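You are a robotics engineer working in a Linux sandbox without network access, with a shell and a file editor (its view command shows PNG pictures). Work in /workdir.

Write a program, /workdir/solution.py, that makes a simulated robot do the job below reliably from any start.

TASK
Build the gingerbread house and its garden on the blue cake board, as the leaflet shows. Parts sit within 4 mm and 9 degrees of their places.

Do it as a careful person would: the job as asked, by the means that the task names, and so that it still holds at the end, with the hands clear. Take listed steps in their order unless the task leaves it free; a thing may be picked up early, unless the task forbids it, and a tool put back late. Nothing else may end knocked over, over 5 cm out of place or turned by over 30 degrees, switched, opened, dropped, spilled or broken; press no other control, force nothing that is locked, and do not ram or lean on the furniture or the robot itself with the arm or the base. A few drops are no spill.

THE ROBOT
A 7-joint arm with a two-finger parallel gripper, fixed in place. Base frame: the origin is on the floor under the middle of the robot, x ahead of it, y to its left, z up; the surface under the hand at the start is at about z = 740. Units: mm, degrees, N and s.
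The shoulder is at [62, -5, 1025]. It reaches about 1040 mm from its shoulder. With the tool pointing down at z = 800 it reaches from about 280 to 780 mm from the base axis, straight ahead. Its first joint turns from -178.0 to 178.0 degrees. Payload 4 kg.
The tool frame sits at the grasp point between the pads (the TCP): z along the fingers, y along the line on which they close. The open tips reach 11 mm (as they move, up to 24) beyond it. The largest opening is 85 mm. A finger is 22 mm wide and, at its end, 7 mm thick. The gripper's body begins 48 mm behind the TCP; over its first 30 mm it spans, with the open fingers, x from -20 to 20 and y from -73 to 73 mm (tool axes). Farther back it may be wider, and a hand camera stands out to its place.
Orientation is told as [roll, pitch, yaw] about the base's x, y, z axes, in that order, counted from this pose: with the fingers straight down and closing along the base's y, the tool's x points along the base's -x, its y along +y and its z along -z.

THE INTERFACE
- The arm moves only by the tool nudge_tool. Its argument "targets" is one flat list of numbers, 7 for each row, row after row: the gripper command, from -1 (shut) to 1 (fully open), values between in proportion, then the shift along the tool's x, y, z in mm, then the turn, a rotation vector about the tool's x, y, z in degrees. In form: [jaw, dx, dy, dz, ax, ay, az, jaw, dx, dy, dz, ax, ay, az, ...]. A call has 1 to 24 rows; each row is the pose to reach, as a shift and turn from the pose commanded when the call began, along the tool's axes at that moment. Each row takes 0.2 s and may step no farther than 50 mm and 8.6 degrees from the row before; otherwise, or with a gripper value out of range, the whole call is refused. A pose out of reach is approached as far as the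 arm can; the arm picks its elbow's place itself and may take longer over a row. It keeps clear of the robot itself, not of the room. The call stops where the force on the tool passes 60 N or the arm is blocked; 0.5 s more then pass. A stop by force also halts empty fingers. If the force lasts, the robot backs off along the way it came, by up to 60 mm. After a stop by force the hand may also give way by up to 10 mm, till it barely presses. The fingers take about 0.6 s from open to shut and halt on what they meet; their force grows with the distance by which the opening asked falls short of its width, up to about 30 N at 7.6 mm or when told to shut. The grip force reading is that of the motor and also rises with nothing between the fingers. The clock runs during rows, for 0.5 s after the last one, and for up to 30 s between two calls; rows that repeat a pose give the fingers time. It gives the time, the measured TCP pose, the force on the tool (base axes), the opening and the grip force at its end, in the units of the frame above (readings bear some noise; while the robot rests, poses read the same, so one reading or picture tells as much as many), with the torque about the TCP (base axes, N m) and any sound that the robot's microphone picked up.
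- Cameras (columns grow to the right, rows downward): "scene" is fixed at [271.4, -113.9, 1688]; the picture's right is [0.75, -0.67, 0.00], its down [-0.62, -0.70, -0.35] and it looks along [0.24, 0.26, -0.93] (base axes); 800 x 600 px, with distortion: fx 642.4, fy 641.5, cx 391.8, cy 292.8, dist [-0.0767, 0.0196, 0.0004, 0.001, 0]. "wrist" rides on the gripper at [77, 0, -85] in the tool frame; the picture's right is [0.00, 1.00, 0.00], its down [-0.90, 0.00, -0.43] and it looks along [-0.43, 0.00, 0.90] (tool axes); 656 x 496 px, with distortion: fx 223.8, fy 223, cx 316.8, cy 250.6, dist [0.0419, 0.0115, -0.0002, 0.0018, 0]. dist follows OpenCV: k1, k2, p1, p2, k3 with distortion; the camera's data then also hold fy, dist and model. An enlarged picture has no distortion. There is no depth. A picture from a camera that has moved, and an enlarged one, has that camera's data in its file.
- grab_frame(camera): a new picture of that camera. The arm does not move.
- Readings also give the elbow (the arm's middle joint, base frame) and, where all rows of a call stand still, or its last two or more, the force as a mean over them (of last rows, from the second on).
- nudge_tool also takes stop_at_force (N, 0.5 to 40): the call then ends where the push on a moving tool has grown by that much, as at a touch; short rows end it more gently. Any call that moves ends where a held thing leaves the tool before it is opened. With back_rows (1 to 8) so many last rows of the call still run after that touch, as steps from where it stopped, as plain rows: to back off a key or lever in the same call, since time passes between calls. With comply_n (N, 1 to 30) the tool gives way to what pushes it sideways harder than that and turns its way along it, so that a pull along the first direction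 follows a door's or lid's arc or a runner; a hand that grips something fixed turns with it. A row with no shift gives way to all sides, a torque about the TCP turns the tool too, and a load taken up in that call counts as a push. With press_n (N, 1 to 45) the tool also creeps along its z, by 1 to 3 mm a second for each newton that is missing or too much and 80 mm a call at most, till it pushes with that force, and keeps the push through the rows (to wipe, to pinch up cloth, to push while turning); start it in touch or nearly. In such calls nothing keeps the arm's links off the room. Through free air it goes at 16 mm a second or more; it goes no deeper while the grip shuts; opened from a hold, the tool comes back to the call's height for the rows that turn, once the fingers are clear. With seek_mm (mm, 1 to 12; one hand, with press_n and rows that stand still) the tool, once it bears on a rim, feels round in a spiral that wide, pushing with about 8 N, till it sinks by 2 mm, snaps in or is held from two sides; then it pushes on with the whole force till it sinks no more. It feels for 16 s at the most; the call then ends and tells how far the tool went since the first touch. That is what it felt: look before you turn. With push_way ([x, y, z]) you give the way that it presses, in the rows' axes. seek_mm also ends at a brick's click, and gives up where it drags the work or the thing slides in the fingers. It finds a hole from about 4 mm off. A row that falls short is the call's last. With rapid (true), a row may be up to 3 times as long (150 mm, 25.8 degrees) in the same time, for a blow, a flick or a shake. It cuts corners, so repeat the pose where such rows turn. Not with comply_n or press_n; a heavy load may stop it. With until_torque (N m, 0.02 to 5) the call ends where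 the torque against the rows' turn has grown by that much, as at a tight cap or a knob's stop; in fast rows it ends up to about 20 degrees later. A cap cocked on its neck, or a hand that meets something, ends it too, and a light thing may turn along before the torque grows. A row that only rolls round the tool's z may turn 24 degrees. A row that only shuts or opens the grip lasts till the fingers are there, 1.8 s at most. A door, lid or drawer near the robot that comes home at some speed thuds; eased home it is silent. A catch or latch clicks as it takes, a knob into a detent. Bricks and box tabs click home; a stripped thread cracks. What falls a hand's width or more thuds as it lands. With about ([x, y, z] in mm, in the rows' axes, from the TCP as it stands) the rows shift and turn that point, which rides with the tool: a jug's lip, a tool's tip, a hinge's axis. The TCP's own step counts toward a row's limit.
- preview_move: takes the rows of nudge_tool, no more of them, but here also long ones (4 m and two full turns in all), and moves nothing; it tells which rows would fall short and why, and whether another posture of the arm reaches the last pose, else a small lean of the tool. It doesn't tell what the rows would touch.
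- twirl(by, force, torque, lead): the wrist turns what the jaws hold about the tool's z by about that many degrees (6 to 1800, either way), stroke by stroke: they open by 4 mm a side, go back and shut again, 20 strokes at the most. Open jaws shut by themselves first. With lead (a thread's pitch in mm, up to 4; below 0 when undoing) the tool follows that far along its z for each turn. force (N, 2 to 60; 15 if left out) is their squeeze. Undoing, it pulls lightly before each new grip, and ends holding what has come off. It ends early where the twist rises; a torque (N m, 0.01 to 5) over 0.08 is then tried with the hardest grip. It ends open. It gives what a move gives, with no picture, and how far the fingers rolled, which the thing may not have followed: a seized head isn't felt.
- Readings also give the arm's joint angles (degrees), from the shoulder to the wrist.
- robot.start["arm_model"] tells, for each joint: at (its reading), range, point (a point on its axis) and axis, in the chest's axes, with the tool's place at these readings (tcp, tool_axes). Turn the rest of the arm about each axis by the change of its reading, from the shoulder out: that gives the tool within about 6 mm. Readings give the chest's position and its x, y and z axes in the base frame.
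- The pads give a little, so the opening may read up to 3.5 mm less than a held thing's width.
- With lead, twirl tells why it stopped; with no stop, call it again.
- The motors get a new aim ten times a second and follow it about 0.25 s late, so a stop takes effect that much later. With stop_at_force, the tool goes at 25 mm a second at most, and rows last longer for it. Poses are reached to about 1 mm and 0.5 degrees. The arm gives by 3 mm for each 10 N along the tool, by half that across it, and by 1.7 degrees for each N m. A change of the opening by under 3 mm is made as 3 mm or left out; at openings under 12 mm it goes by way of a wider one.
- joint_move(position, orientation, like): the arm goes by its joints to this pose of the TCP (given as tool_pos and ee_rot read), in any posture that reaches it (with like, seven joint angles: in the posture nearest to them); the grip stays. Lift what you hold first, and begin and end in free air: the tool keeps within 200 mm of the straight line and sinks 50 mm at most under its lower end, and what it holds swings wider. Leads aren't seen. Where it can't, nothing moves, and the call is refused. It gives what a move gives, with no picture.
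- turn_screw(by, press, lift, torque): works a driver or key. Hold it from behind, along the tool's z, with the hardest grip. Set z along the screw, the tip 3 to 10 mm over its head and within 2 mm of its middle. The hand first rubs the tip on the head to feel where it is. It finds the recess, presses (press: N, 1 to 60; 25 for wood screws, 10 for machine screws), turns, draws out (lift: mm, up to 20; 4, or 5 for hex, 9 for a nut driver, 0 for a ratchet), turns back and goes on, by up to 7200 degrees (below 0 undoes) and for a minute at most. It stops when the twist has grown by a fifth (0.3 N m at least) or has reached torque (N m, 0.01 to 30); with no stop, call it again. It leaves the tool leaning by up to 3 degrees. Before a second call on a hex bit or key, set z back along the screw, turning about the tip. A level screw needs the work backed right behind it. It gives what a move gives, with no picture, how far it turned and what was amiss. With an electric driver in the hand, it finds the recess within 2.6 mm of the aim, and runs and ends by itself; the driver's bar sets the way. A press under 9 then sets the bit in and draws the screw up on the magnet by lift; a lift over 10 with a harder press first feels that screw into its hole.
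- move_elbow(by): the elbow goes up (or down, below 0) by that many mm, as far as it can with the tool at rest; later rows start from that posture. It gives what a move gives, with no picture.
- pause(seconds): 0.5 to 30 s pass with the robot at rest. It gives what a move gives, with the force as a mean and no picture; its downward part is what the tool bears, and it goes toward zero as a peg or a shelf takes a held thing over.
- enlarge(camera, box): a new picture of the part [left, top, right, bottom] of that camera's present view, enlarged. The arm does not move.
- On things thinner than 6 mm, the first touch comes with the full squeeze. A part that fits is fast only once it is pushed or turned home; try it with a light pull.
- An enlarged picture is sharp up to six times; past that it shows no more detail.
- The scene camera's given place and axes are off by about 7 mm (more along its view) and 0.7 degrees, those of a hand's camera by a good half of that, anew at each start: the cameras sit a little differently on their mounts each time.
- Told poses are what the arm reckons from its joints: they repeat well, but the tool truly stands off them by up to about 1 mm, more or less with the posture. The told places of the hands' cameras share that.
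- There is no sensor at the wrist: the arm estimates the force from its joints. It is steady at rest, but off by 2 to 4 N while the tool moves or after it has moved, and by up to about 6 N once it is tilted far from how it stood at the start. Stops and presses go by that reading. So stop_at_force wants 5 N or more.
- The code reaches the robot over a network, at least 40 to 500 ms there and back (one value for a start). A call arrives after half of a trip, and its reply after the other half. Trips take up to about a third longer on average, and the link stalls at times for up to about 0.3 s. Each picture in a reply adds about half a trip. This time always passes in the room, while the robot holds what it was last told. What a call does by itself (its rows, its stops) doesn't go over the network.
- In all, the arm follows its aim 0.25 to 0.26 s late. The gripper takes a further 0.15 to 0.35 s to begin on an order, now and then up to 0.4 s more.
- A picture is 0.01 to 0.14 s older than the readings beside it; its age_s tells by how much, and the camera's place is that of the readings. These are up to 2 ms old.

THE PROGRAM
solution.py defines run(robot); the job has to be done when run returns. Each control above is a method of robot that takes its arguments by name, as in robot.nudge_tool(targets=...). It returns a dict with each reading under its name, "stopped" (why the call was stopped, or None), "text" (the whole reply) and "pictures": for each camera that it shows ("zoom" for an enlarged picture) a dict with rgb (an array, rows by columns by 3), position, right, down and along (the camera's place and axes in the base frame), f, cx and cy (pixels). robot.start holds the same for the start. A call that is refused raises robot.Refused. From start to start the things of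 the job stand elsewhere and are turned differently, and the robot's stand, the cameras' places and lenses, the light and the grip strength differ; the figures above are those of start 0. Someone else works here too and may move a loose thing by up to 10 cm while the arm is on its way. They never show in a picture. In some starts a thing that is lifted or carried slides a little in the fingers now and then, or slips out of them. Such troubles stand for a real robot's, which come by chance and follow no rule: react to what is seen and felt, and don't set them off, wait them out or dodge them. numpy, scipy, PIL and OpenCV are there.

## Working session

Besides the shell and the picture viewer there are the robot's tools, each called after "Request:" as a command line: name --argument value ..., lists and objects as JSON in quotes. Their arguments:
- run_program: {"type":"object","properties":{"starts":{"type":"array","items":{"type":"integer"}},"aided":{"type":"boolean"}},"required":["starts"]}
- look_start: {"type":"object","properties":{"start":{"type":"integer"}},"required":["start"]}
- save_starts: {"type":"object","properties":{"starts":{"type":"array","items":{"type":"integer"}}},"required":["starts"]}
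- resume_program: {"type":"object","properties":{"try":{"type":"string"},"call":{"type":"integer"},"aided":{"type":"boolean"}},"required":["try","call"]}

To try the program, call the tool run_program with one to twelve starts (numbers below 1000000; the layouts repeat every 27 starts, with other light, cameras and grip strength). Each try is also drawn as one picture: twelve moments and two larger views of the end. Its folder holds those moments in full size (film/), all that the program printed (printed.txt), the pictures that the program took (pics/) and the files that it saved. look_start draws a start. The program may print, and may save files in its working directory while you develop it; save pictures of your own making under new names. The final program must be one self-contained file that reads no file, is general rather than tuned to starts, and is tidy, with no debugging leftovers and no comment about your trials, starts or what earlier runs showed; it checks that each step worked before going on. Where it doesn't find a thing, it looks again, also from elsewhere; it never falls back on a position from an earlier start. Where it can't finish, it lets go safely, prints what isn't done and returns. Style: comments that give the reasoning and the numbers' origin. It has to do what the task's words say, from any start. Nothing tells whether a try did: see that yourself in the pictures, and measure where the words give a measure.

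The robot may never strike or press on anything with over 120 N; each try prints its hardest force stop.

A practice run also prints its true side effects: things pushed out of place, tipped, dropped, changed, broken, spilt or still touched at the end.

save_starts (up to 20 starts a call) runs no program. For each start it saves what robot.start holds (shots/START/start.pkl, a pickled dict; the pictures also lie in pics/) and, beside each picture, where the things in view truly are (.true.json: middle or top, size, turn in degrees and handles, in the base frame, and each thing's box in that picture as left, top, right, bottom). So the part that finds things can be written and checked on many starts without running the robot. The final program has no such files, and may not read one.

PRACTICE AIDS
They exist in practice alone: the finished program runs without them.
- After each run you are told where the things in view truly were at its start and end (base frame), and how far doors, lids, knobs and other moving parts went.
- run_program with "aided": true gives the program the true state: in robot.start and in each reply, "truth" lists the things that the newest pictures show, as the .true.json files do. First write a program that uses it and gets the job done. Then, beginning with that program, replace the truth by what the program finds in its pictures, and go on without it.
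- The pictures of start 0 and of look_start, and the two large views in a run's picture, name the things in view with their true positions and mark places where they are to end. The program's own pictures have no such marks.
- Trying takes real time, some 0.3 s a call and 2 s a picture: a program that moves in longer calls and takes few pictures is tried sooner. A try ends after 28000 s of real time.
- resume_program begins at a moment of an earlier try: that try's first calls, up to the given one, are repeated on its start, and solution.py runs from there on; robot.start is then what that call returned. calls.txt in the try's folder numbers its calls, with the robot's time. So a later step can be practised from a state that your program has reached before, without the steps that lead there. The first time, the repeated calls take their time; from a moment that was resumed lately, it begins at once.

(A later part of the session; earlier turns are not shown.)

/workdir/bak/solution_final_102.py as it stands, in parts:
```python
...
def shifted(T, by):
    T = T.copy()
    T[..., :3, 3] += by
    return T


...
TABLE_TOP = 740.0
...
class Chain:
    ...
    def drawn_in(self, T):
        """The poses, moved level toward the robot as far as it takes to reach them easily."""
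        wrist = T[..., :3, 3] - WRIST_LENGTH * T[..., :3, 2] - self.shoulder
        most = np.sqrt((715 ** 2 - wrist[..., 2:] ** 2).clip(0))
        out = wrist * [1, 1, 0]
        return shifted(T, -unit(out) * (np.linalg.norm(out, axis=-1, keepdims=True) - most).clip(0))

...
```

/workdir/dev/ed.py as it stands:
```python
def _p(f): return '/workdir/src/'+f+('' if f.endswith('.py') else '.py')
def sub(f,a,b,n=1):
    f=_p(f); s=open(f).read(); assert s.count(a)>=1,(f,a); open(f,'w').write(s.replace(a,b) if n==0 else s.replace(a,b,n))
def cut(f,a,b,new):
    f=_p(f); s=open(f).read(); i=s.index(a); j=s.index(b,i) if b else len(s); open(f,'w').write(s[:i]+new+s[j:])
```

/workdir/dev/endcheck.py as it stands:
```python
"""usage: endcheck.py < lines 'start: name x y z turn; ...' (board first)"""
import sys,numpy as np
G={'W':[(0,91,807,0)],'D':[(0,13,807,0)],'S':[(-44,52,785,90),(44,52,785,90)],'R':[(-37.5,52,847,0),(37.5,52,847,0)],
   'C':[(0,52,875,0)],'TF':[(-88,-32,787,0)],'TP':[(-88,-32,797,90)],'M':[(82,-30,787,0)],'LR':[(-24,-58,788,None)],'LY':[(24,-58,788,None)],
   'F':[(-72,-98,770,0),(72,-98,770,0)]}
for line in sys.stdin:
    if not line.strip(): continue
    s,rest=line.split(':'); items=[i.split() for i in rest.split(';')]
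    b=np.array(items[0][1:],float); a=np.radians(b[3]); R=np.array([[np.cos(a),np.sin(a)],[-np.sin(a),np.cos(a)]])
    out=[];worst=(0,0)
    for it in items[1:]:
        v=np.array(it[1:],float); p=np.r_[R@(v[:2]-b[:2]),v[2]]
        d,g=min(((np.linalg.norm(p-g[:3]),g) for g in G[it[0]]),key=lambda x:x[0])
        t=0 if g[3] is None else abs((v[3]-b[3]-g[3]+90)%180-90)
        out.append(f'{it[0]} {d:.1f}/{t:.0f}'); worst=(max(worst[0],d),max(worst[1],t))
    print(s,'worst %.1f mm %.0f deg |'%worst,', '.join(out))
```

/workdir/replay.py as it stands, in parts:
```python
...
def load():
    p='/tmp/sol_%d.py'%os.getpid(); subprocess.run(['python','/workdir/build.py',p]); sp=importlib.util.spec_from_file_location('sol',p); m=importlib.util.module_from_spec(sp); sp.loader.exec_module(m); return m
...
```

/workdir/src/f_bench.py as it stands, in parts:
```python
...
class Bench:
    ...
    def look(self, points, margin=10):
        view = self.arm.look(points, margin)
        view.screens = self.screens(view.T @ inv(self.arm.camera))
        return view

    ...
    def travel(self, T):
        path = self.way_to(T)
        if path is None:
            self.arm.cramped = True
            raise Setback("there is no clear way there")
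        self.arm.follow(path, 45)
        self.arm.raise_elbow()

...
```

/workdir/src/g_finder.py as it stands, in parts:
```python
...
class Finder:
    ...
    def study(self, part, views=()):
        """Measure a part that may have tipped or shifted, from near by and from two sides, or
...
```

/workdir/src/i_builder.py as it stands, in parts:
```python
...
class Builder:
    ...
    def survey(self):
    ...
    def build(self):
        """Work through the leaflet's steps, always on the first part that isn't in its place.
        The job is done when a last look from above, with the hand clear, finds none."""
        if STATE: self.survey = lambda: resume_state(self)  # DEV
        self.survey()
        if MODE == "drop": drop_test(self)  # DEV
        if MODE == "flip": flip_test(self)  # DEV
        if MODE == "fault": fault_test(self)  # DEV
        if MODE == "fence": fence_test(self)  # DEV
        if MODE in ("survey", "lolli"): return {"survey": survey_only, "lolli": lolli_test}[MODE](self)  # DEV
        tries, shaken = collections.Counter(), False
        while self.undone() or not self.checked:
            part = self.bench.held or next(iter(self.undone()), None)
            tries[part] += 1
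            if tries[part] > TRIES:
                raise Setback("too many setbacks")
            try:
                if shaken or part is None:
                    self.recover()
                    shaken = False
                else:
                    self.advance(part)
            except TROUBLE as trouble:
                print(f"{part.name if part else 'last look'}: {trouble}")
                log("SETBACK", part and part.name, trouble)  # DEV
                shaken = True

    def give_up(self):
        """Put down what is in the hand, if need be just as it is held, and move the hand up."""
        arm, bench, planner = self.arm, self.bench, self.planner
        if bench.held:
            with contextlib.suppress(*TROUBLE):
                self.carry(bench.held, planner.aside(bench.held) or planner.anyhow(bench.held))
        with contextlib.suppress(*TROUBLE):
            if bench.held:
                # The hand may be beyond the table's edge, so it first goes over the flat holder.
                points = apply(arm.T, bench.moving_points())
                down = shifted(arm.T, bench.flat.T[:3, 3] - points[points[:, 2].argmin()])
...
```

```bash
cd /workdir && grep -E "left.*TRUE.*tilt (10|11)$" runs/*/printed.txt | cut -c1-160; grep -n "def climb" -A14 src/g_finder.py; grep -n "def travel" -A40 src/f_bench.py; grep -n "def study" -A40 src/g_finder.py
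cat > solution.py <<'EOF'
def run(robot):
    r = robot.start
    print(r["tool_pos"], r["ee_rot"])
    for reply in (robot.grab_frame(camera="wrist"), robot.grab_frame(camera="scene")):
        for t in reply["truth"]:
            if "lolli" in t["name"] or "board" in t["name"] or "fence" in t["name"]:
                print(t["name"], t["centre"], t["yaw"], "tilt", t["tilt"], t["foot_top_z"])
EOF
tail -1 runs/102_start2036/calls.txt
```

```text
80:    def climb(self, height):
81-        """Lift the hand to a height. Beside the robot's body the arm may not get all the way;
82-        240 mm will do, as the house is 153 mm high and a move by the joints sinks 50 mm at most.
83-        Short of that, the tool is turned upright as it rises, which takes the wrist away from the body."""
84-        arm, enough = self.arm, TABLE_TOP + 240
85-        for way, least in ((arm.T[:3, 2], height - 10), (-Z, enough)):
86-            if arm.T[2, 3] < least:
87-                T = shifted(arm.T, (height - arm.T[2, 3]) * Z)
88-                T[:3, :3] = Rotation.align_vectors(way, T[:3, 2])[0].as_matrix() @ T[:3, :3]
89-                with contextlib.suppress(Setback):
90-                    arm.follow([arm.chain.drawn_in(T)])
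91-        if arm.T[2, 3] < enough:
92-            raise Setback("the hand can't be lifted clear")
93-
94-    def overview(self, spot):
146:    def travel(self, T):
147-        path = self.way_to(T)
148-        if path is None:
149-            self.arm.cramped = True
150-            raise Setback("there is no clear way there")
151-        self.arm.follow(path, 45)
152-        self.arm.raise_elbow()
153-
154-    def backdrop(self, T):
155-        """A pose of the tool near T and turned like it, from which the held lollipop's
156-        stick is seen before the bare board, with 18 mm of blue all around its end."""
157-        end = apply(T @ self.in_hand, -STICK * Z)
158-        back = unit((T @ self.arm.camera)[:3, 3] - end)
159-        spots = apply(self.board.T, grid(0 * Z, 96, 8, [1]))
160-        patches = (spots[:, None] + grid(0 * Z, 18.5, 6, [0])).reshape(-1, 3)
161-        hidden = [s.hides(apply(inv(P), patches), apply(inv(P), end + 5000 * back), 0) for s, P in self.around()]
162-        hidden = np.any(hidden, 0).reshape(len(spots), -1).mean(1)
163-        shifts = np.concatenate([spots + back * height / back[2] - end for height in (65, 95, 125)])
164-        poses = shifted(np.repeat(T[None], len(shifts), 0), shifts)
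165-        cost = 20 * np.tile(hidden, 3) + np.linalg.norm(shifts, axis=1) / 100
166-        poses = poses[np.argsort(cost)[:150]]
167-        fine = (self.relief().lift(poses, self.moving_points()) < 0) & self.arm.chain.solve(poses, roll=170)[1]
168-        return next(iter(poses[fine]), T)
169-
170-    def viewpoints(self, target, distance):
171-        """Clear, reachable tool poses that have the target this far from the camera, in the
172-        part of the picture that the fingers leave free."""
173-        poses = []
174-        for yaw, pitch, aside, up in itertools.product(range(0, 360, 20), (-20, 0, 20), (-25, 0, 25), (10, 25)):
175-            T = pose(z=yaw) @ DOWN @ pose(y=pitch)
176-            C = T @ self.arm.camera
177-            poses.append(shifted(T, target - apply(C @ pose(x=up, y=aside), distance * Z)))
178-        poses = np.array(poses)
179-        poses = poses[(self.relief().lift(poses, self.moving_points()) < 0) & (self.arm.chain.stretch(poses) < -15)]
180-        q, reached = self.arm.chain.solve(poses) if len(poses) else (np.zeros((0, 7)), [])
181-        return poses[reached], q[reached]
182-
183-    def tour(self, points, count, leaving=(), earlier=(), turning=False, face=None):
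184-        """Look at these points from so many sides, each one well apart from those before.
185-        With turning, the tool's headings are well apart too. face is the normal of a
186-        plate, which tells little when seen edge on, and is best seen from outside the house."""
312:    def study(self, part, views=()):
313-        """Measure a part that may have tipped or shifted, from near by and from two sides, or
314-        from two more if those leave a doubt. views are any pictures of it that there are already."""
315-        bench, expected, views, settled = self.bench, part.T, list(views), 0
316-        others, face = bench.around(part, bench.leaflet), expected[:3, 1] if part.kind.flat else None
317-        built = part.kind.error(expected, bench.board.T @ part.goal)[0] < 30
318-        for count in (2, 4):
319-            views += bench.tour(surface(part.solid, expected), count - len(views), [part], views, face=face)
320-            # On the board, it is measured against the board in each picture.
321-            for view in views[settled:] if built else []:
322-                found = self.fit_board(view, expected)
323-                if found.quality > GOOD:
324-                    view.shift(bench.board.T @ inv(found.T))
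325-            settled = len(views)
326-            found = self.measure(part, views, others)
327-            log("study", part.name, found, true_off(part, found.T))  # DEV
328-            show("study " + part.name, views, [(part.solid, found.T)])  # DEV
329-            # A fit that stays where the part was left needs less support from the pictures.
330-            still = stayed(part, found.T)
331-            if found.quality > (0.5 if still else 0.7):
332-                part.T = part.kind.plain(found.T)
333-                return
334-            if count == 4 or not still or found.quality < 0.3:
335-                if self.search(part, views, expected[:3, 3], 110):
336-                    return
337-        part.last, part.T = expected, None
338-        raise Setback("it isn't where it was")
339-
340-    def seek(self, part):
341-        """Look from three more sides around where a lost part was last known to be."""
342-        centre = np.r_[part.last[:2, 3], TABLE_TOP]
343-        views = self.bench.tour(grid(centre, 160, 25, [BOARD_TOP + 10]), 3)
344-        if not self.search(part, views, centre, 250):
345-            raise Setback("it isn't to be seen")
346-
347-    def fit_board(self, view, place):
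348-        """The board as one view shows it, best known around a place on it."""
349-        bench = self.bench
350-        found = best_fit(BOARD, [bench.board.T], [view], (2, 2, 0.2, 0.03, 0.03, 0.5),
351-                         bench.around(bench.board, bench.leaflet), (1.2, 3), pose(place[:3, 3]))
352-        log("board", found)  # DEV
289 573.2 s enlarge
```

Request:
resume_program --try "102_start2032" --call 283 --aided true

```text
start 2032: the program ran to its end; ended at 685 s after 2 calls; force stops 0; side effects: none; picture: runs/104_start2032/film.png
truly, at the start (base frame, mm): blue cake board middle [263.0, 485.0, 754.0], turned -143.0 degrees; gingerbread window gable middle [187.0, 736.0, 803.0], turned -45.0 degrees; gingerbread door gable middle [219.0, 768.0, 803.0], turned -45.0 degrees; gingerbread side piece middle [28.0, 577.0, 781.0], turned -45.0 degrees; gingerbread side piece middle [60.0, 609.0, 781.0], turned -45.0 degrees; gingerbread roof piece middle [421.0, 325.0, 762.0], turned 45.0 degrees; gingerbread roof piece middle [486.0, 390.0, 762.0], turned 45.0 degrees; gingerbread chimney middle [542.0, 446.0, 768.0], turned -45.0 degrees; forked tree half middle [124.0, 672.0, 783.0], turned -45.0 degrees; pointed tree half middle [155.0, 704.0, 793.0], turned -45.0 degrees; gingerbread figure middle [92.0, 641.0, 783.0], turned -45.0 degrees; red lollipop middle [574.0, 411.0, 784.0], turned -45.0 degrees; yellow lollipop middle [511.0, 479.0, 784.0], turned -45.0 degrees; gingerbread fence middle [347.0, 251.0, 766.0], turned -45.0 degrees; gingerbread fence middle [377.0, 281.0, 766.0], turned -45.0 degrees; dolly peg middle [-36.0, 672.0, 747.0], turned -40.0 degrees
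truly, at the end (base frame, mm): blue cake board middle [263.0, 485.0, 754.0], turned -143.0 degrees; gingerbread window gable middle [317.0, 412.0, 807.0], turned -143.0 degrees; gingerbread door gable middle [271.0, 475.0, 807.0], turned -143.0 degrees; gingerbread side piece middle [258.0, 418.0, 785.0], turned -54.0 degrees; gingerbread roof piece middle [324.0, 466.0, 847.0], turned 37.0 degrees; gingerbread roof piece middle [264.0, 421.0, 847.0], turned 37.0 degrees; gingerbread chimney middle [294.0, 444.0, 875.0], turned 37.0 degrees; forked tree half middle [315.0, 564.0, 787.0], turned -143.0 degrees; pointed tree half middle [315.0, 564.0, 797.0], turned -53.0 degrees; gingerbread figure middle [179.0, 460.0, 787.0], turned -144.0 degrees; red lollipop middle [248.0, 547.0, 788.0], turned -8.0 degrees; yellow lollipop middle [212.0, 520.0, 788.0], turned -23.0 degrees; gingerbread fence middle [147.0, 522.0, 770.0], turned 37.0 degrees; flat holder middle [446.0, 350.0, 752.0], turned -45.0 degrees; slotted holder middle [124.0, 672.0, 749.0], turned -45.0 degrees; dolly peg middle [-36.0, 672.0, 747.0], turned -40.0 degrees
[219.4, 440.5, 875.8] [0.0, -20.1, -139.8]
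blue cake board [263.0, 485.0, 754.0] -143.0 tilt 0 [740.0, 768.0]
red lollipop [248.0, 547.0, 788.0] -8.0 tilt 0 [754.0, 821.0]
yellow lollipop [212.0, 520.0, 788.0] -23.0 tilt 6 [753.0, 823.0]
gingerbread fence [263.0, 608.0, 770.0] 36.0 tilt 0 [754.0, 787.0]
gingerbread fence [147.0, 522.0, 770.0] 37.0 tilt 0 [754.0, 787.0]
blue cake board [263.0, 485.0, 754.0] -143.0 tilt 0 [740.0, 768.0]
red lollipop [248.0, 547.0, 788.0] -8.0 tilt 0 [754.0, 821.0]
yellow lollipop [212.0, 520.0, 788.0] -23.0 tilt 6 [753.0, 823.0]
gingerbread fence [147.0, 522.0, 770.0] 37.0 tilt 0 [754.0, 787.0]
```

Request:
resume_program --try "102_start2036" --call 289 --aided true

```text
start 2036: the program ran to its end; ended at 574 s after 2 calls; force stops 0; side effects: none; picture: runs/105_start2036/film.png
truly, at the start (base frame, mm): blue cake board middle [529.0, 258.0, 754.0], turned -86.0 degrees; gingerbread window gable middle [531.0, 483.0, 803.0], turned -93.0 degrees; gingerbread door gable middle [576.0, 481.0, 803.0], turned -93.0 degrees; gingerbread side piece middle [306.0, 494.0, 781.0], turned -93.0 degrees; gingerbread side piece middle [351.0, 492.0, 781.0], turned -93.0 degrees; gingerbread roof piece middle [416.0, 38.0, 762.0], turned 0.0 degrees; gingerbread roof piece middle [508.0, 37.0, 762.0], turned 0.0 degrees; gingerbread chimney middle [586.0, 37.0, 768.0], turned -90.0 degrees; forked tree half middle [441.0, 487.0, 783.0], turned -93.0 degrees; pointed tree half middle [486.0, 485.0, 793.0], turned -93.0 degrees; gingerbread figure middle [396.0, 490.0, 783.0], turned -93.0 degrees; red lollipop middle [585.0, -11.0, 784.0], turned -90.0 degrees; yellow lollipop middle [587.0, 82.0, 784.0], turned -90.0 degrees; gingerbread fence middle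 [311.0, 38.0, 766.0], turned -90.0 degrees; gingerbread fence middle [353.0, 38.0, 766.0], turned -90.0 degrees; flat holder middle [451.0, 37.0, 752.0], turned -90.0 degrees
truly, at the end (base frame, mm): blue cake board middle [529.0, 258.0, 754.0], turned -86.0 degrees; gingerbread window gable middle [620.0, 263.0, 807.0], turned -86.0 degrees; gingerbread door gable middle [542.0, 258.0, 807.0], turned -86.0 degrees; gingerbread roof piece middle [579.0, 298.0, 847.0], turned -86.0 degrees; gingerbread roof piece middle [584.0, 224.0, 847.0], turned 94.0 degrees; gingerbread chimney middle [581.0, 261.0, 875.0], turned -86.0 degrees; forked tree half middle [492.0, 343.0, 787.0], turned -86.0 degrees; pointed tree half middle [492.0, 343.0, 797.0], turned -177.0 degrees; gingerbread figure middle [504.0, 174.0, 787.0], turned -86.0 degrees; red lollipop middle [469.0, 282.0, 788.0], turned -56.0 degrees; yellow lollipop middle [470.0, 232.0, 788.0], turned -71.0 degrees; gingerbread fence middle [427.0, 324.0, 770.0], turned -86.0 degrees; gingerbread fence middle [435.0, 180.0, 770.0], turned -87.0 degrees; slotted holder middle [441.0, 487.0, 749.0], turned -93.0 degrees
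[260.5, 289.8, 1099.7] [0.1, 19.8, -132.0]
blue cake board [529.0, 258.0, 754.0] -86.0 tilt 0 [740.0, 768.0]
red lollipop [469.0, 282.0, 788.0] -56.0 tilt 6 [752.0, 823.0]
yellow lollipop [470.0, 232.0, 788.0] -71.0 tilt 6 [752.0, 823.0]
gingerbread fence [427.0, 324.0, 770.0] -86.0 tilt 0 [754.0, 787.0]
gingerbread fence [435.0, 180.0, 770.0] -87.0 tilt 0 [754.0, 787.0]
blue cake board [529.0, 258.0, 754.0] -86.0 tilt 0 [740.0, 768.0]
red lollipop [469.0, 282.0, 788.0] -56.0 tilt 6 [752.0, 823.0]
yellow lollipop [470.0, 232.0, 788.0] -71.0 tilt 6 [752.0, 823.0]
gingerbread fence [427.0, 324.0, 770.0] -86.0 tilt 0 [754.0, 787.0]
gingerbread fence [435.0, 180.0, 770.0] -87.0 tilt 0 [754.0, 787.0]
```

```bash
cd /workdir && cp bak/solution_final_102.py solution.py; grep -E "left.*TRUE.*tilt (10|11)" runs/*/printed.txt runs/*/log*.txt 2>/dev/null | cut -c1-170
```

```text
runs/024_start2/log.txt:[756/81] left 1.68 3.40 TRUE [-5.   0.6  3.1] tilt 11
runs/024_start3/log.txt:[595/63] left 3.51 11.32 TRUE [-4.2  0.9  4.1] tilt 11
runs/024_start44/log.txt:[579/87] left 8.31 5.03 TRUE [ 4.5 -3.   4. ] tilt 10
runs/026_start29/log.txt:[613/78] left 5.08 10.52 TRUE [ 4.1 -0.3  2.1] tilt 11
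runs/041_start140/log.txt:[498/94] left 4.35 10.41 TRUE [ 3.7 -0.8  2.1] tilt 11
runs/042_start202/log.txt:[488/81] left 14.91 101.76 TRUE [ -6.7   4.3 -17.5] tilt 102
```

```bash
cd /workdir && for d in runs/099_* runs/100_* runs/102_* runs/103_*; do f=$(ls $d/pics/*.json | grep -v true | tail -1); python -c "
import json;d=json.load(open('$f'));print('$d'[5:],round(d['position'][2]),end='; ')"; done; echo; grep -n "def drawn_in" -A14 src/d_arm.py; grep -n "def way_to" -A42 src/f_bench.py; grep -n "^TROUBLE" -B1 -A2 src/*.py
```

```text
099_start2023 1206; 099_start2024 927; 099_start2025 1205; 099_start2045 1206; 099_start2046 1206; 099_start2047 1206; 100_start2026 1205; 100_start2027 1205; 100_start2028 1206; 100_start2029 1205; 100_start2030 901; 100_start2031 1206; 102_start2032 929; 102_start2033 1205; 102_start2034 1206; 102_start2035 1205; 102_start2036 1205; 102_start2057 1205; 103_start2037 1205; 103_start2038 1205; 103_start2039 1205; 103_start2040 1205; 103_start2041 1205; 103_start2042 1206; 
53:    def drawn_in(self, T):
54-        """The poses, moved level toward the robot as far as it takes to reach them easily."""
55-        wrist = T[..., :3, 3] - WRIST_LENGTH * T[..., :3, 2] - self.shoulder
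56-        most = np.sqrt((715 ** 2 - wrist[..., 2:] ** 2).clip(0))
57-        out = wrist * [1, 1, 0]
58-        return shifted(T, -unit(out) * (np.linalg.norm(out, axis=-1, keepdims=True) - most).clip(0))
59-
60-    def solve(self, T, roll=150, slack=0):
61-        """Joint angles with the elbow up for each pose, and whether they reach it with
62-        the last joint within roll degrees of its middle and the wrist within slack of its range."""
63-        T = np.reshape(T, (-1, 4, 4))
64-        wrist = T[:, :3, 3] - WRIST_LENGTH * T[:, :3, 2] - self.shoulder
65-        q = np.tile(np.radians([0, 35, 0, 75, 0, 70, 0]), (len(T), 1))
66-        q[:, 0] = np.arctan2(wrist[:, 1], wrist[:, 0])
67-        for k in range(30):
135:    def way_to(self, T):
136-        """A route from here to T, if need be by way of a high pose near the robot."""
137-        arm = self.arm
138-        path = self.route(arm.T, arm.q, T)
139-        if path is None:
140-            bearing = np.degrees(np.arctan2(*(arm.T + T)[1::-1, 3]))
141-            via = pose(z=bearing) @ pose((450, 0, TABLE_TOP + 300), z=180) @ DOWN
142-            legs = self.route(arm.T, arm.q, via), self.route(via, arm.chain.solve(via)[0][0], T)
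143-            path = [*legs[0], *legs[1]] if all(legs) else None
144-        return path
145-
146-    def travel(self, T):
147-        path = self.way_to(T)
148-        if path is None:
149-            self.arm.cramped = True
150-            raise Setback("there is no clear way there")
151-        self.arm.follow(path, 45)
152-        self.arm.raise_elbow()
153-
154-    def backdrop(self, T):
155-        """A pose of the tool near T and turned like it, from which the held lollipop's
156-        stick is seen before the bare board, with 18 mm of blue all around its end."""
157-        end = apply(T @ self.in_hand, -STICK * Z)
158-        back = unit((T @ self.arm.camera)[:3, 3] - end)
159-        spots = apply(self.board.T, grid(0 * Z, 96, 8, [1]))
160-        patches = (spots[:, None] + grid(0 * Z, 18.5, 6, [0])).reshape(-1, 3)
161-        hidden = [s.hides(apply(inv(P), patches), apply(inv(P), end + 5000 * back), 0) for s, P in self.around()]
162-        hidden = np.any(hidden, 0).reshape(len(spots), -1).mean(1)
163-        shifts = np.concatenate([spots + back * height / back[2] - end for height in (65, 95, 125)])
164-        poses = shifted(np.repeat(T[None], len(shifts), 0), shifts)
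165-        cost = 20 * np.tile(hidden, 3) + np.linalg.norm(shifts, axis=1) / 100
166-        poses = poses[np.argsort(cost)[:150]]
167-        fine = (self.relief().lift(poses, self.moving_points()) < 0) & self.arm.chain.solve(poses, roll=170)[1]
168-        return next(iter(poses[fine]), T)
169-
170-    def viewpoints(self, target, distance):
171-        """Clear, reachable tool poses that have the target this far from the camera, in the
172-        part of the picture that the fingers leave free."""
173-        poses = []
174-        for yaw, pitch, aside, up in itertools.product(range(0, 360, 20), (-20, 0, 20), (-25, 0, 25), (10, 25)):
175-            T = pose(z=yaw) @ DOWN @ pose(y=pitch)
176-            C = T @ self.arm.camera
177-            poses.append(shifted(T, target - apply(C @ pose(x=up, y=aside), distance * Z)))
src/d_arm.py-12-# A fit or a search that has nothing to work on fails in the arithmetic, which is a setback too.
src/d_arm.py:13:TROUBLE = (Setback, ValueError, IndexError, cv2.error)
src/d_arm.py-14-
src/d_arm.py-15-
```

```bash
cd /workdir && python - <<'EOF'
import sys; sys.path.insert(0,'dev')
from ed import sub
sub('i_builder.py','''                shaken = True

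    def give_up(self):''','''                shaken = True
        self.withdraw()

    def withdraw(self):
        """A doubt may have brought the camera down for a closer look. The hand ends at least
        300 mm over the table, which is twice the house's height."""
        arm = self.arm
        rise = TABLE_TOP + 300 - arm.T[2, 3]
        if rise > 0:
            self.bench.travel(arm.chain.drawn_in(shifted(arm.T, rise * Z)))

    def give_up(self):''')
EOF
python build.py final && python dev/unused.py solution.py; awk 'length>120' solution.py | wc -l; diff bak/solution_final_102.py solution.py; cp solution.py bak/solution_final_106.py; rm -rf bak/src_106; cp -r src bak/src_106; grep -n "def route" -A40 src/f_bench.py
```

```text
unused def run 2482
2490 lines
0
2452a2453,2461
>         self.withdraw()
> 
>     def withdraw(self):
>         """A doubt may have brought the camera down for a closer look. The hand ends at least
>         300 mm over the table, which is twice the house's height."""
>         arm = self.arm
>         rise = TABLE_TOP + 300 - arm.T[2, 3]
>         if rise > 0:
>             self.bench.travel(arm.chain.drawn_in(shifted(arm.T, rise * Z)))
103:    def route(self, A, joints, B):
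104-        """Poses that lead up from A, over everything and down to B, or None.
105-
106-        The tool turns as the joints would take it from their angles at A, which keeps the
107-        last joint within its range. The way bows toward the robot where that saves a climb,
108-        and is drawn in where the climb takes it out of reach.
109-        """
110-        chain, points, relief = self.arm.chain, self.moving_points(), self.relief()
111-        q = np.r_[[joints], chain.solve(B)[0]]
112-        steps = int(max(np.linalg.norm(B[:2, 3] - A[:2, 3]) / 17, np.degrees(np.abs(q[1] - q[0]).max()) / 3.5)) + 1
113-        share = np.linspace(0, 1, 2 * (steps // 2) + 3)[:, None]
114-        level = chain.forward(q[0] + share * (q[1] - q[0]))[0]
115-        level[0], level[-1] = A, B
116-        line = A[:3, 3] + share * (B[:3, 3] - A[:3, 3])
117-        ways = []
118-        for bow in (0, 50, 100):
119-            poses = level.copy()
120-            poses[:, :3, 3] = line - unit(line * [1, 1, 0]) * bow * np.sin(np.pi * share)
121-            for _ in range(2):
122-                poses[1:-1] = chain.drawn_in(poses[1:-1])
123-                poses[:, 2, 3] = line[:, 2]
124-                poses[:, 2, 3] = arch(line[:, 2] + relief.lift(poses, points).clip(0))
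125-            ways.append((poses[:, 2, 3].max() + bow / 2, poses[::2]))
126-        for _, poses in sorted(ways, key=lambda way: way[0]):
127-            # A repeated pose keeps the lagging arm from cutting a corner.
128-            rise = [poses[0]] * 2 if poses[0, 2, 3] > A[2, 3] + 1 else []
129-            fall = [poses[-1]] * 2 if poses[-1, 2, 3] > B[2, 3] + 1 else []
130-            path = [*rise, *poses[1:-1], *fall, B]
131-            if chain.solve(path, roll=180, slack=5)[1].all():
132-                return path
133-        return None
134-
135-    def way_to(self, T):
136-        """A route from here to T, if need be by way of a high pose near the robot."""
137-        arm = self.arm
138-        path = self.route(arm.T, arm.q, T)
139-        if path is None:
140-            bearing = np.degrees(np.arctan2(*(arm.T + T)[1::-1, 3]))
141-            via = pose(z=bearing) @ pose((450, 0, TABLE_TOP + 300), z=180) @ DOWN
142-            legs = self.route(arm.T, arm.q, via), self.route(via, arm.chain.solve(via)[0][0], T)
143-            path = [*legs[0], *legs[1]] if all(legs) else None
```

Request:
run_program --starts '[2032,2024,2043,2044,2048,2049]'

```text
start 2032: the program ran to its end; ended at 688 s after 287 calls; force stops 0; side effects: none; picture: runs/106_start2032/film.png
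truly, at the start (base frame, mm): blue cake board middle [263.0, 485.0, 754.0], turned -143.0 degrees; gingerbread window gable middle [187.0, 736.0, 803.0], turned -45.0 degrees; gingerbread door gable middle [219.0, 768.0, 803.0], turned -45.0 degrees; gingerbread side piece middle [28.0, 577.0, 781.0], turned -45.0 degrees; gingerbread side piece middle [60.0, 609.0, 781.0], turned -45.0 degrees; gingerbread roof piece middle [421.0, 325.0, 762.0], turned 45.0 degrees; gingerbread roof piece middle [486.0, 390.0, 762.0], turned 45.0 degrees; gingerbread chimney middle [542.0, 446.0, 768.0], turned -45.0 degrees; forked tree half middle [124.0, 672.0, 783.0], turned -45.0 degrees; pointed tree half middle [155.0, 704.0, 793.0], turned -45.0 degrees; gingerbread figure middle [92.0, 641.0, 783.0], turned -45.0 degrees; red lollipop middle [574.0, 411.0, 784.0], turned -45.0 degrees; yellow lollipop middle [511.0, 479.0, 784.0], turned -45.0 degrees; gingerbread fence middle [347.0, 251.0, 766.0], turned -45.0 degrees; gingerbread fence middle [377.0, 281.0, 766.0], turned -45.0 degrees; dolly peg middle [-36.0, 672.0, 747.0], turned -40.0 degrees
truly, at the end (base frame, mm): blue cake board middle [263.0, 485.0, 754.0], turned -143.0 degrees; gingerbread window gable middle [318.0, 413.0, 807.0], turned -144.0 degrees; gingerbread door gable middle [271.0, 475.0, 807.0], turned -144.0 degrees; gingerbread roof piece middle [324.0, 467.0, 847.0], turned 37.0 degrees; gingerbread roof piece middle [264.0, 421.0, 847.0], turned 37.0 degrees; gingerbread chimney middle [295.0, 444.0, 875.0], turned 37.0 degrees; forked tree half middle [315.0, 564.0, 787.0], turned -143.0 degrees; pointed tree half middle [314.0, 564.0, 797.0], turned -53.0 degrees; gingerbread figure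 middle [179.0, 460.0, 787.0], turned -143.0 degrees; red lollipop middle [251.0, 545.0, 788.0], turned -8.0 degrees; yellow lollipop middle [210.0, 517.0, 788.0], turned -24.0 degrees; gingerbread fence middle [263.0, 608.0, 770.0], turned 37.0 degrees; gingerbread fence middle [147.0, 521.0, 770.0], turned 36.0 degrees; peg block middle [467.0, 142.0, 760.0], turned -45.0 degrees; flat holder middle [446.0, 350.0, 752.0], turned -45.0 degrees
All parts are in their places.

start 2024: the program ran to its end; ended at 601 s after 271 calls; force stops 0; side effects: none; picture: runs/106_start2024/film.png
truly, at the start (base frame, mm): blue cake board middle [541.0, 258.0, 754.0], turned -84.0 degrees; gingerbread window gable middle [603.0, 488.0, 803.0], turned -90.0 degrees; gingerbread door gable middle [648.0, 488.0, 803.0], turned -90.0 degrees; gingerbread side piece middle [378.0, 488.0, 781.0], turned -90.0 degrees; gingerbread side piece middle [423.0, 488.0, 781.0], turned -90.0 degrees; gingerbread roof piece middle [478.0, 32.0, 762.0], turned 0.0 degrees; gingerbread roof piece middle [570.0, 32.0, 762.0], turned 0.0 degrees; gingerbread chimney middle [648.0, 32.0, 768.0], turned -90.0 degrees; forked tree half middle [513.0, 488.0, 783.0], turned -90.0 degrees; pointed tree half middle [558.0, 488.0, 793.0], turned -90.0 degrees; gingerbread figure middle [468.0, 488.0, 783.0], turned -90.0 degrees; red lollipop middle [647.0, -16.0, 784.0], turned -90.0 degrees; yellow lollipop middle [650.0, 77.0, 784.0], turned -90.0 degrees; gingerbread fence middle [373.0, 32.0, 766.0], turned -90.0 degrees; gingerbread fence middle [415.0, 32.0, 766.0], turned -90.0 degrees; folded t-shirt middle [563.0, -153.0, 771.0], turned -89.0 degrees
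truly, at the end (base frame, mm): blue cake board middle [541.0, 258.0, 754.0], turned -84.0 degrees; gingerbread window gable middle [631.0, 268.0, 807.0], turned -84.0 degrees; gingerbread door gable middle [553.0, 259.0, 807.0], turned -84.0 degrees; gingerbread roof piece middle [588.0, 301.0, 847.0], turned 96.0 degrees; gingerbread roof piece middle [596.0, 226.0, 847.0], turned 96.0 degrees; gingerbread chimney middle [592.0, 264.0, 875.0], turned -84.0 degrees; forked tree half middle [500.0, 342.0, 787.0], turned -84.0 degrees; pointed tree half middle [500.0, 342.0, 797.0], turned -173.0 degrees; gingerbread figure middle [519.0, 173.0, 787.0], turned -84.0 degrees; red lollipop middle [481.0, 276.0, 788.0], turned -61.0 degrees; yellow lollipop middle [485.0, 228.0, 788.0], turned -69.0 degrees; gingerbread fence middle [435.0, 321.0, 770.0], turned -84.0 degrees; gingerbread fence middle [450.0, 176.0, 770.0], turned -84.0 degrees
All parts are in their places.

start 2043: the program ran to its end; ended at 696 s after 280 calls; force stops 0; side effects: none; picture: runs/106_start2043/film.png
truly, at the start (base frame, mm): blue cake board middle [460.0, 249.0, 754.0], turned -91.0 degrees; gingerbread window gable middle [578.0, 487.0, 803.0], turned -91.0 degrees; gingerbread door gable middle [623.0, 486.0, 803.0], turned -91.0 degrees; gingerbread side piece middle [353.0, 491.0, 781.0], turned -91.0 degrees; gingerbread side piece middle [398.0, 490.0, 781.0], turned -91.0 degrees; gingerbread roof piece middle [428.0, 32.0, 762.0], turned 0.0 degrees; gingerbread roof piece middle [520.0, 32.0, 762.0], turned 0.0 degrees; gingerbread chimney middle [598.0, 32.0, 768.0], turned -90.0 degrees; forked tree half middle [488.0, 488.0, 783.0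], turned -91.0 degrees; pointed tree half middle [533.0, 488.0, 793.0], turned -91.0 degrees; gingerbread figure middle [443.0, 489.0, 783.0], turned -91.0 degrees; red lollipop middle [597.0, -15.0, 784.0], turned -90.0 degrees; yellow lollipop middle [664.0, 112.0, 748.0], turned 60.0 degrees; gingerbread fence middle [323.0, 32.0, 766.0], turned -90.0 degrees; gingerbread fence middle [365.0, 32.0, 766.0], turned -90.0 degrees; flat holder middle [463.0, 32.0, 752.0], turned -90.0 degrees
truly, at the end (base frame, mm): blue cake board middle [460.0, 249.0, 754.0], turned -91.0 degrees; gingerbread window gable middle [551.0, 246.0, 807.0], turned -91.0 degrees; gingerbread door gable middle [473.0, 248.0, 807.0], turned -91.0 degrees; gingerbread roof piece middle [513.0, 284.0, 847.0], turned -91.0 degrees; gingerbread roof piece middle [510.0, 210.0, 847.0], turned 89.0 degrees; gingerbread chimney middle [512.0, 247.0, 875.0], turned -91.0 degrees; forked tree half middle [431.0, 337.0, 787.0], turned -91.0 degrees; pointed tree half middle [431.0, 337.0, 797.0], turned 179.0 degrees; gingerbread figure middle [428.0, 167.0, 787.0], turned -92.0 degrees; red lollipop middle [404.0, 277.0, 788.0], turned -46.0 degrees; yellow lollipop middle [404.0, 227.0, 788.0], turned 158.0 degrees; gingerbread fence middle [364.0, 323.0, 770.0], turned -92.0 degrees; gingerbread fence middle [360.0, 180.0, 770.0], turned -91.0 degrees
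All parts are in their places.

start 2044: the program ran to its end; ended at 559 s after 284 calls; force stops 0; side effects: none; picture: runs/106_start2044/film.png
truly, at the start (base frame, mm): blue cake board middle [461.0, 259.0, 754.0], turned 97.0 degrees; gingerbread window gable middle [619.0, 498.0, 803.0], turned -90.0 degrees; gingerbread door gable middle [664.0, 498.0, 803.0], turned -90.0 degrees; gingerbread side piece middle [394.0, 498.0, 781.0], turned -90.0 degrees; gingerbread side piece middle [439.0, 498.0, 781.0], turned -90.0 degrees; gingerbread roof piece middle [478.0, 32.0, 762.0], turned 0.0 degrees; gingerbread roof piece middle [570.0, 32.0, 762.0], turned 0.0 degrees; gingerbread chimney middle [648.0, 32.0, 768.0], turned -90.0 degrees; forked tree half middle [529.0, 498.0, 783.0], turned -90.0 degrees; pointed tree half middle [574.0, 498.0, 793.0], turned -90.0 degrees; gingerbread figure middle [484.0, 498.0, 783.0], turned -90.0 degrees; red lollipop middle [647.0, -16.0, 784.0], turned -90.0 degrees; yellow lollipop middle [650.0, 77.0, 784.0], turned -90.0 degrees; gingerbread fence middle [373.0, 32.0, 766.0], turned -90.0 degrees; gingerbread fence middle [415.0, 32.0, 766.0], turned -90.0 degrees; slotted holder middle [529.0, 498.0, 749.0], turned -90.0 degrees
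truly, at the end (base frame, mm): blue cake board middle [461.0, 259.0, 754.0], turned 97.0 degrees; gingerbread window gable middle [371.0, 247.0, 807.0], turned -83.0 degrees; gingerbread door gable middle [448.0, 257.0, 807.0], turned -83.0 degrees; gingerbread side piece middle [415.0, 209.0, 785.0], turned -173.0 degrees; gingerbread side piece middle [404.0, 296.0, 785.0], turned -173.0 degrees; gingerbread roof piece middle [414.0, 215.0, 847.0], turned 97.0 degrees; gingerbread roof piece middle [405.0, 289.0, 847.0], turned -83.0 degrees; gingerbread chimney middle [409.0, 252.0, 875.0], turned -83.0 degrees; forked tree half middle [504.0, 176.0, 787.0], turned -83.0 degrees; pointed tree half middle [504.0, 176.0, 797.0], turned -173.0 degrees; gingerbread figure middle [480.0, 343.0, 787.0], turned -83.0 degrees; red lollipop middle [524.0, 242.0, 788.0], turned -68.0 degrees; yellow lollipop middle [515.0, 291.0, 788.0], turned -82.0 degrees; gingerbread fence middle [567.0, 200.0, 770.0], turned -83.0 degrees; gingerbread fence middle [549.0, 343.0, 770.0], turned -83.0 degrees; flat holder middle [513.0, 32.0, 752.0], turned -90.0 degrees
All parts are in their places.

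start 2048: the program ran to its end; ended at 552 s after 272 calls; force stops 0; side effects: none; picture: runs/106_start2048/film.png
truly, at the start (base frame, mm): blue cake board middle [489.0, 216.0, 754.0], turned -92.0 degrees; gingerbread window gable middle [556.0, 440.0, 803.0], turned -90.0 degrees; gingerbread door gable middle [601.0, 441.0, 803.0], turned -90.0 degrees; gingerbread side piece middle [331.0, 439.0, 781.0], turned -90.0 degrees; gingerbread side piece middle [376.0, 439.0, 781.0], turned -90.0 degrees; gingerbread roof piece middle [408.0, -6.0, 762.0], turned -1.0 degrees; gingerbread roof piece middle [500.0, -7.0, 762.0], turned -1.0 degrees; gingerbread chimney middle [578.0, -8.0, 768.0], turned -91.0 degrees; forked tree half middle [466.0, 440.0, 783.0], turned -90.0 degrees; pointed tree half middle [511.0, 440.0, 793.0], turned -90.0 degrees; gingerbread figure middle [421.0, 440.0, 783.0], turned -90.0 degrees; red lollipop middle [577.0, -55.0, 784.0], turned -91.0 degrees; yellow lollipop middle [580.0, 37.0, 784.0], turned -91.0 degrees; gingerbread fence middle [303.0, -5.0, 766.0], turned -91.0 degrees; gingerbread fence middle [345.0, -5.0, 766.0], turned -91.0 degrees; folded t-shirt middle [513.0, -203.0, 771.0], turned -89.0 degrees
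truly, at the end (base frame, mm): blue cake board middle [489.0, 216.0, 754.0], turned -92.0 degrees; gingerbread window gable middle [581.0, 213.0, 807.0], turned -92.0 degrees; gingerbread door gable middle [502.0, 215.0, 807.0], turned -92.0 degrees; gingerbread roof piece middle [545.0, 251.0, 847.0], turned -92.0 degrees; gingerbread roof piece middle [541.0, 177.0, 847.0], turned 88.0 degrees; gingerbread chimney middle [541.0, 215.0, 876.0], turned 88.0 degrees; forked tree half middle [461.0, 305.0, 787.0], turned -92.0 degrees; pointed tree half middle [461.0, 305.0, 797.0], turned 178.0 degrees; gingerbread figure middle [456.0, 134.0, 787.0], turned -92.0 degrees; red lollipop middle [433.0, 243.0, 788.0], turned -47.0 degrees; yellow lollipop middle [432.0, 194.0, 788.0], turned -77.0 degrees; gingerbread fence middle [394.0, 292.0, 770.0], turned -92.0 degrees; gingerbread fence middle [387.0, 147.0, 770.0], turned 88.0 degrees; slotted holder middle [466.0, 440.0, 749.0], turned -90.0 degrees
All parts are in their places.

start 2049: the program ran to its end; ended at 766 s after 337 calls; force stops 0; side effects: none; picture: runs/106_start2049/film.png
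truly, at the start (base frame, mm): blue cake board middle [253.0, 566.0, 754.0], turned -128.0 degrees; gingerbread window gable middle [138.0, 774.0, 803.0], turned -43.0 degrees; gingerbread door gable middle [168.0, 807.0, 803.0], turned -43.0 degrees; gingerbread side piece middle [-15.0, 609.0, 781.0], turned -43.0 degrees; gingerbread side piece middle [16.0, 642.0, 781.0], turned -43.0 degrees; gingerbread roof piece middle [386.0, 361.0, 762.0], turned 45.0 degrees; gingerbread roof piece middle [451.0, 426.0, 762.0], turned 45.0 degrees; gingerbread chimney middle [506.0, 481.0, 768.0], turned -45.0 degrees; forked tree half middle [77.0, 708.0, 783.0], turned -43.0 degrees; pointed tree half middle [107.0, 741.0, 793.0], turned -43.0 degrees; gingerbread figure middle [46.0, 675.0, 783.0], turned -43.0 degrees; red lollipop middle [465.0, 555.0, 748.0], turned -58.0 degrees; yellow lollipop middle [436.0, 524.0, 752.0], turned -147.0 degrees; gingerbread fence middle [312.0, 286.0, 766.0], turned -45.0 degrees; gingerbread fence middle [341.0, 316.0, 766.0], turned -45.0 degrees; dolly peg middle [-72.0, 707.0, 747.0], turned -40.0 degrees
truly, at the end (base frame, mm): blue cake board middle [253.0, 566.0, 754.0], turned -128.0 degrees; gingerbread window gable middle [324.0, 509.0, 807.0], turned -129.0 degrees; gingerbread door gable middle [263.0, 559.0, 807.0], turned -129.0 degrees; gingerbread side piece middle [321.0, 568.0, 785.0], turned -39.0 degrees; gingerbread side piece middle [266.0, 500.0, 785.0], turned -38.0 degrees; gingerbread roof piece middle [317.0, 563.0, 847.0], turned 51.0 degrees; gingerbread roof piece middle [271.0, 505.0, 847.0], turned 51.0 degrees; gingerbread chimney middle [294.0, 534.0, 875.0], turned -129.0 degrees;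 forked tree half middle [282.0, 655.0, 787.0], turned -128.0 degrees; pointed tree half middle [282.0, 655.0, 797.0], turned -38.0 degrees; gingerbread figure middle [178.0, 519.0, 787.0], turned -129.0 degrees; red lollipop middle [223.0, 622.0, 788.0], turned 109.0 degrees; yellow lollipop middle [195.0, 582.0, 788.0], turned 149.0 degrees; gingerbread fence middle [221.0, 684.0, 770.0], turned -128.0 degrees; gingerbread fence middle [132.0, 571.0, 770.0], turned -129.0 degrees; peg block middle [431.0, 177.0, 760.0], turned -45.0 degrees
yellow lollipop: it has shifted in the fingers
All parts are in their places.
```

```bash
cd /workdir && for d in runs/106_*; do f=$(ls $d/pics/*.json | grep -v true | tail -1); python -c "
import json;d=json.load(open('$f'));print('$d'[5:],round(d['position'][2]),end='; ')"; tail -1 $d/calls.txt; done; python dev/endcheck.py <<'EOF'
2032: B 263 485 754 -143; W 318 413 807 -144; D 271 475 807 -144; R 324 467 847 37; R 264 421 847 37; C 295 444 875 37; TF 315 564 787 -143; TP 314 564 797 -53; M 179 460 787 -143; LR 251 545 788 0; LY 210 517 788 0; F 263 608 770 37; F 147 521 770 36
2024: B 541 258 754 -84; W 631 268 807 -84; D 553 259 807 -84; R 588 301 847 96; R 596 226 847 96; C 592 264 875 -84; TF 500 342 787 -84; TP 500 342 797 -173; M 519 173 787 -84; LR 481 276 788 0; LY 485 228 788 0; F 435 321 770 -84; F 450 176 770 -84
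2043: B 460 249 754 -91; W 551 246 807 -91; D 473 248 807 -91; R 513 284 847 -91; R 510 210 847 89; C 512 247 875 -91; TF 431 337 787 -91; TP 431 337 797 179; M 428 167 787 -92; LR 404 277 788 0; LY 404 227 788 0; F 364 323 770 -92; F 360 180 770 -91
2044: B 461 259 754 97; W 371 247 807 -83; D 448 257 807 -83; S 415 209 785 -173; S 404 296 785 -173; R 414 215 847 97; R 405 289 847 -83; C 409 252 875 -83; TF 504 176 787 -83; TP 504 176 797 -173; M 480 343 787 -83; LR 524 242 788 0; LY 515 291 788 0; F 567 200 770 -83; F 549 343 770 -83
2048: B 489 216 754 -92; W 581 213 807 -92; D 502 215 807 -92; R 545 251 847 -92; R 541 177 847 88; C 541 215 876 88; TF 461 305 787 -92; TP 461 305 797 178; M 456 134 787 -92; LR 433 243 788 0; LY 432 194 788 0; F 394 292 770 -92; F 387 147 770 88
2049: B 253 566 754 -128; W 324 509 807 -129; D 263 559 807 -129; S 321 568 785 -39; S 266 500 785 -38; R 317 563 847 51; R 271 505 847 51; C 294 534 875 -129; TF 282 655 787 -128; TP 282 655 797 -38; M 178 519 787 -129; LR 223 622 788 0; LY 195 582 788 0; F 221 684 770 -128; F 132 571 770 -129
EOF
```

```text
106_start2024 1205; 271 600.5 s enlarge
106_start2032 1206; 287 687.2 s enlarge
106_start2043 1205; 280 695.5 s enlarge
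106_start2044 1205; 284 559.3 s enlarge
106_start2048 1205; 272 551.5 s enlarge
106_start2049 1205; 337 765.7 s enlarge
2032 worst 3.8 mm 1 deg | W 0.7/1, D 0.4/1, R 1.0/0, R 0.4/0, C 0.9/0, TF 1.1/0, TP 0.5/0, M 0.6/0, LR 3.8/0, LY 1.1/0, F 2.0/0, F 1.2/1
2024 worst 1.9 mm 1 deg | W 0.7/0, D 1.0/0, R 0.8/0, R 0.7/0, C 0.9/0, TF 0.2/0, TP 0.2/1, M 0.8/0, LR 0.3/0, LY 0.8/0, F 1.9/0, F 1.1/0
2043 worst 3.4 mm 1 deg | W 1.4/0, D 0.8/0, R 1.6/0, R 1.5/0, C 1.1/0, TF 1.6/0, TP 1.6/0, M 0.8/1, LR 3.4/0, LY 2.6/0, F 0.8/1, F 1.5/0
2044 worst 2.5 mm 0 deg | W 1.0/0, D 0.4/0, S 0.3/0, S 0.3/0, R 0.4/0, R 0.9/0, C 0.8/0, TF 0.7/0, TP 0.7/0, M 1.3/0, LR 2.5/0, LY 1.3/0, F 0.5/0, F 0.8/0
2048 worst 2.8 mm 0 deg | W 1.1/0, D 0.5/0, R 2.8/0, R 1.4/0, C 1.3/0, TF 0.9/0, TP 0.9/0, M 1.1/0, LR 1.5/0, LY 1.8/0, F 0.8/0, F 1.6/0
2049 worst 2.6 mm 1 deg | W 1.2/1, D 1.0/1, S 0.7/1, S 1.1/0, R 0.5/1, R 0.6/1, C 0.0/1, TF 0.1/0, TP 0.1/0, M 1.2/1, LR 1.7/0, LY 2.6/0, F 1.3/0, F 1.5/1
```

View /workdir/runs/106_start2024/film.png

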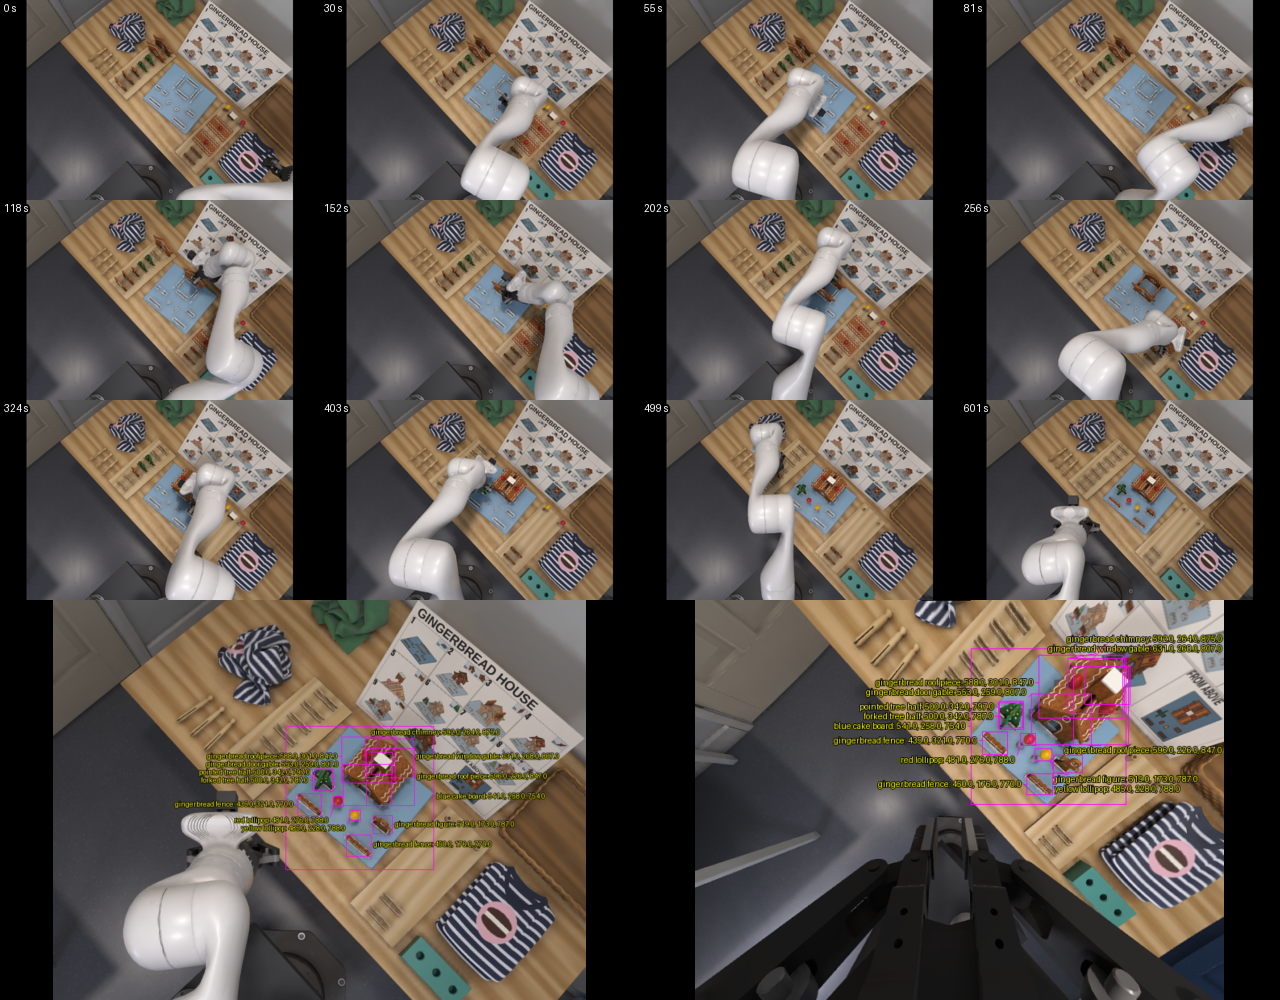

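```bash
cd /workdir && cp bak/solution_final_106.py solution.py && cat >> solution.py <<'EOF'


def run(robot):
    builder = Builder(robot)
    builder.survey()
    for part in builder.bench.parts[::3]:
        builder.finder.study(part)
        low = builder.arm.T[:3, 3].round()
        builder.withdraw()
        print(part.name, low, "->", builder.arm.T[:3, 3].round())
EOF
```

```text
(no output)
```

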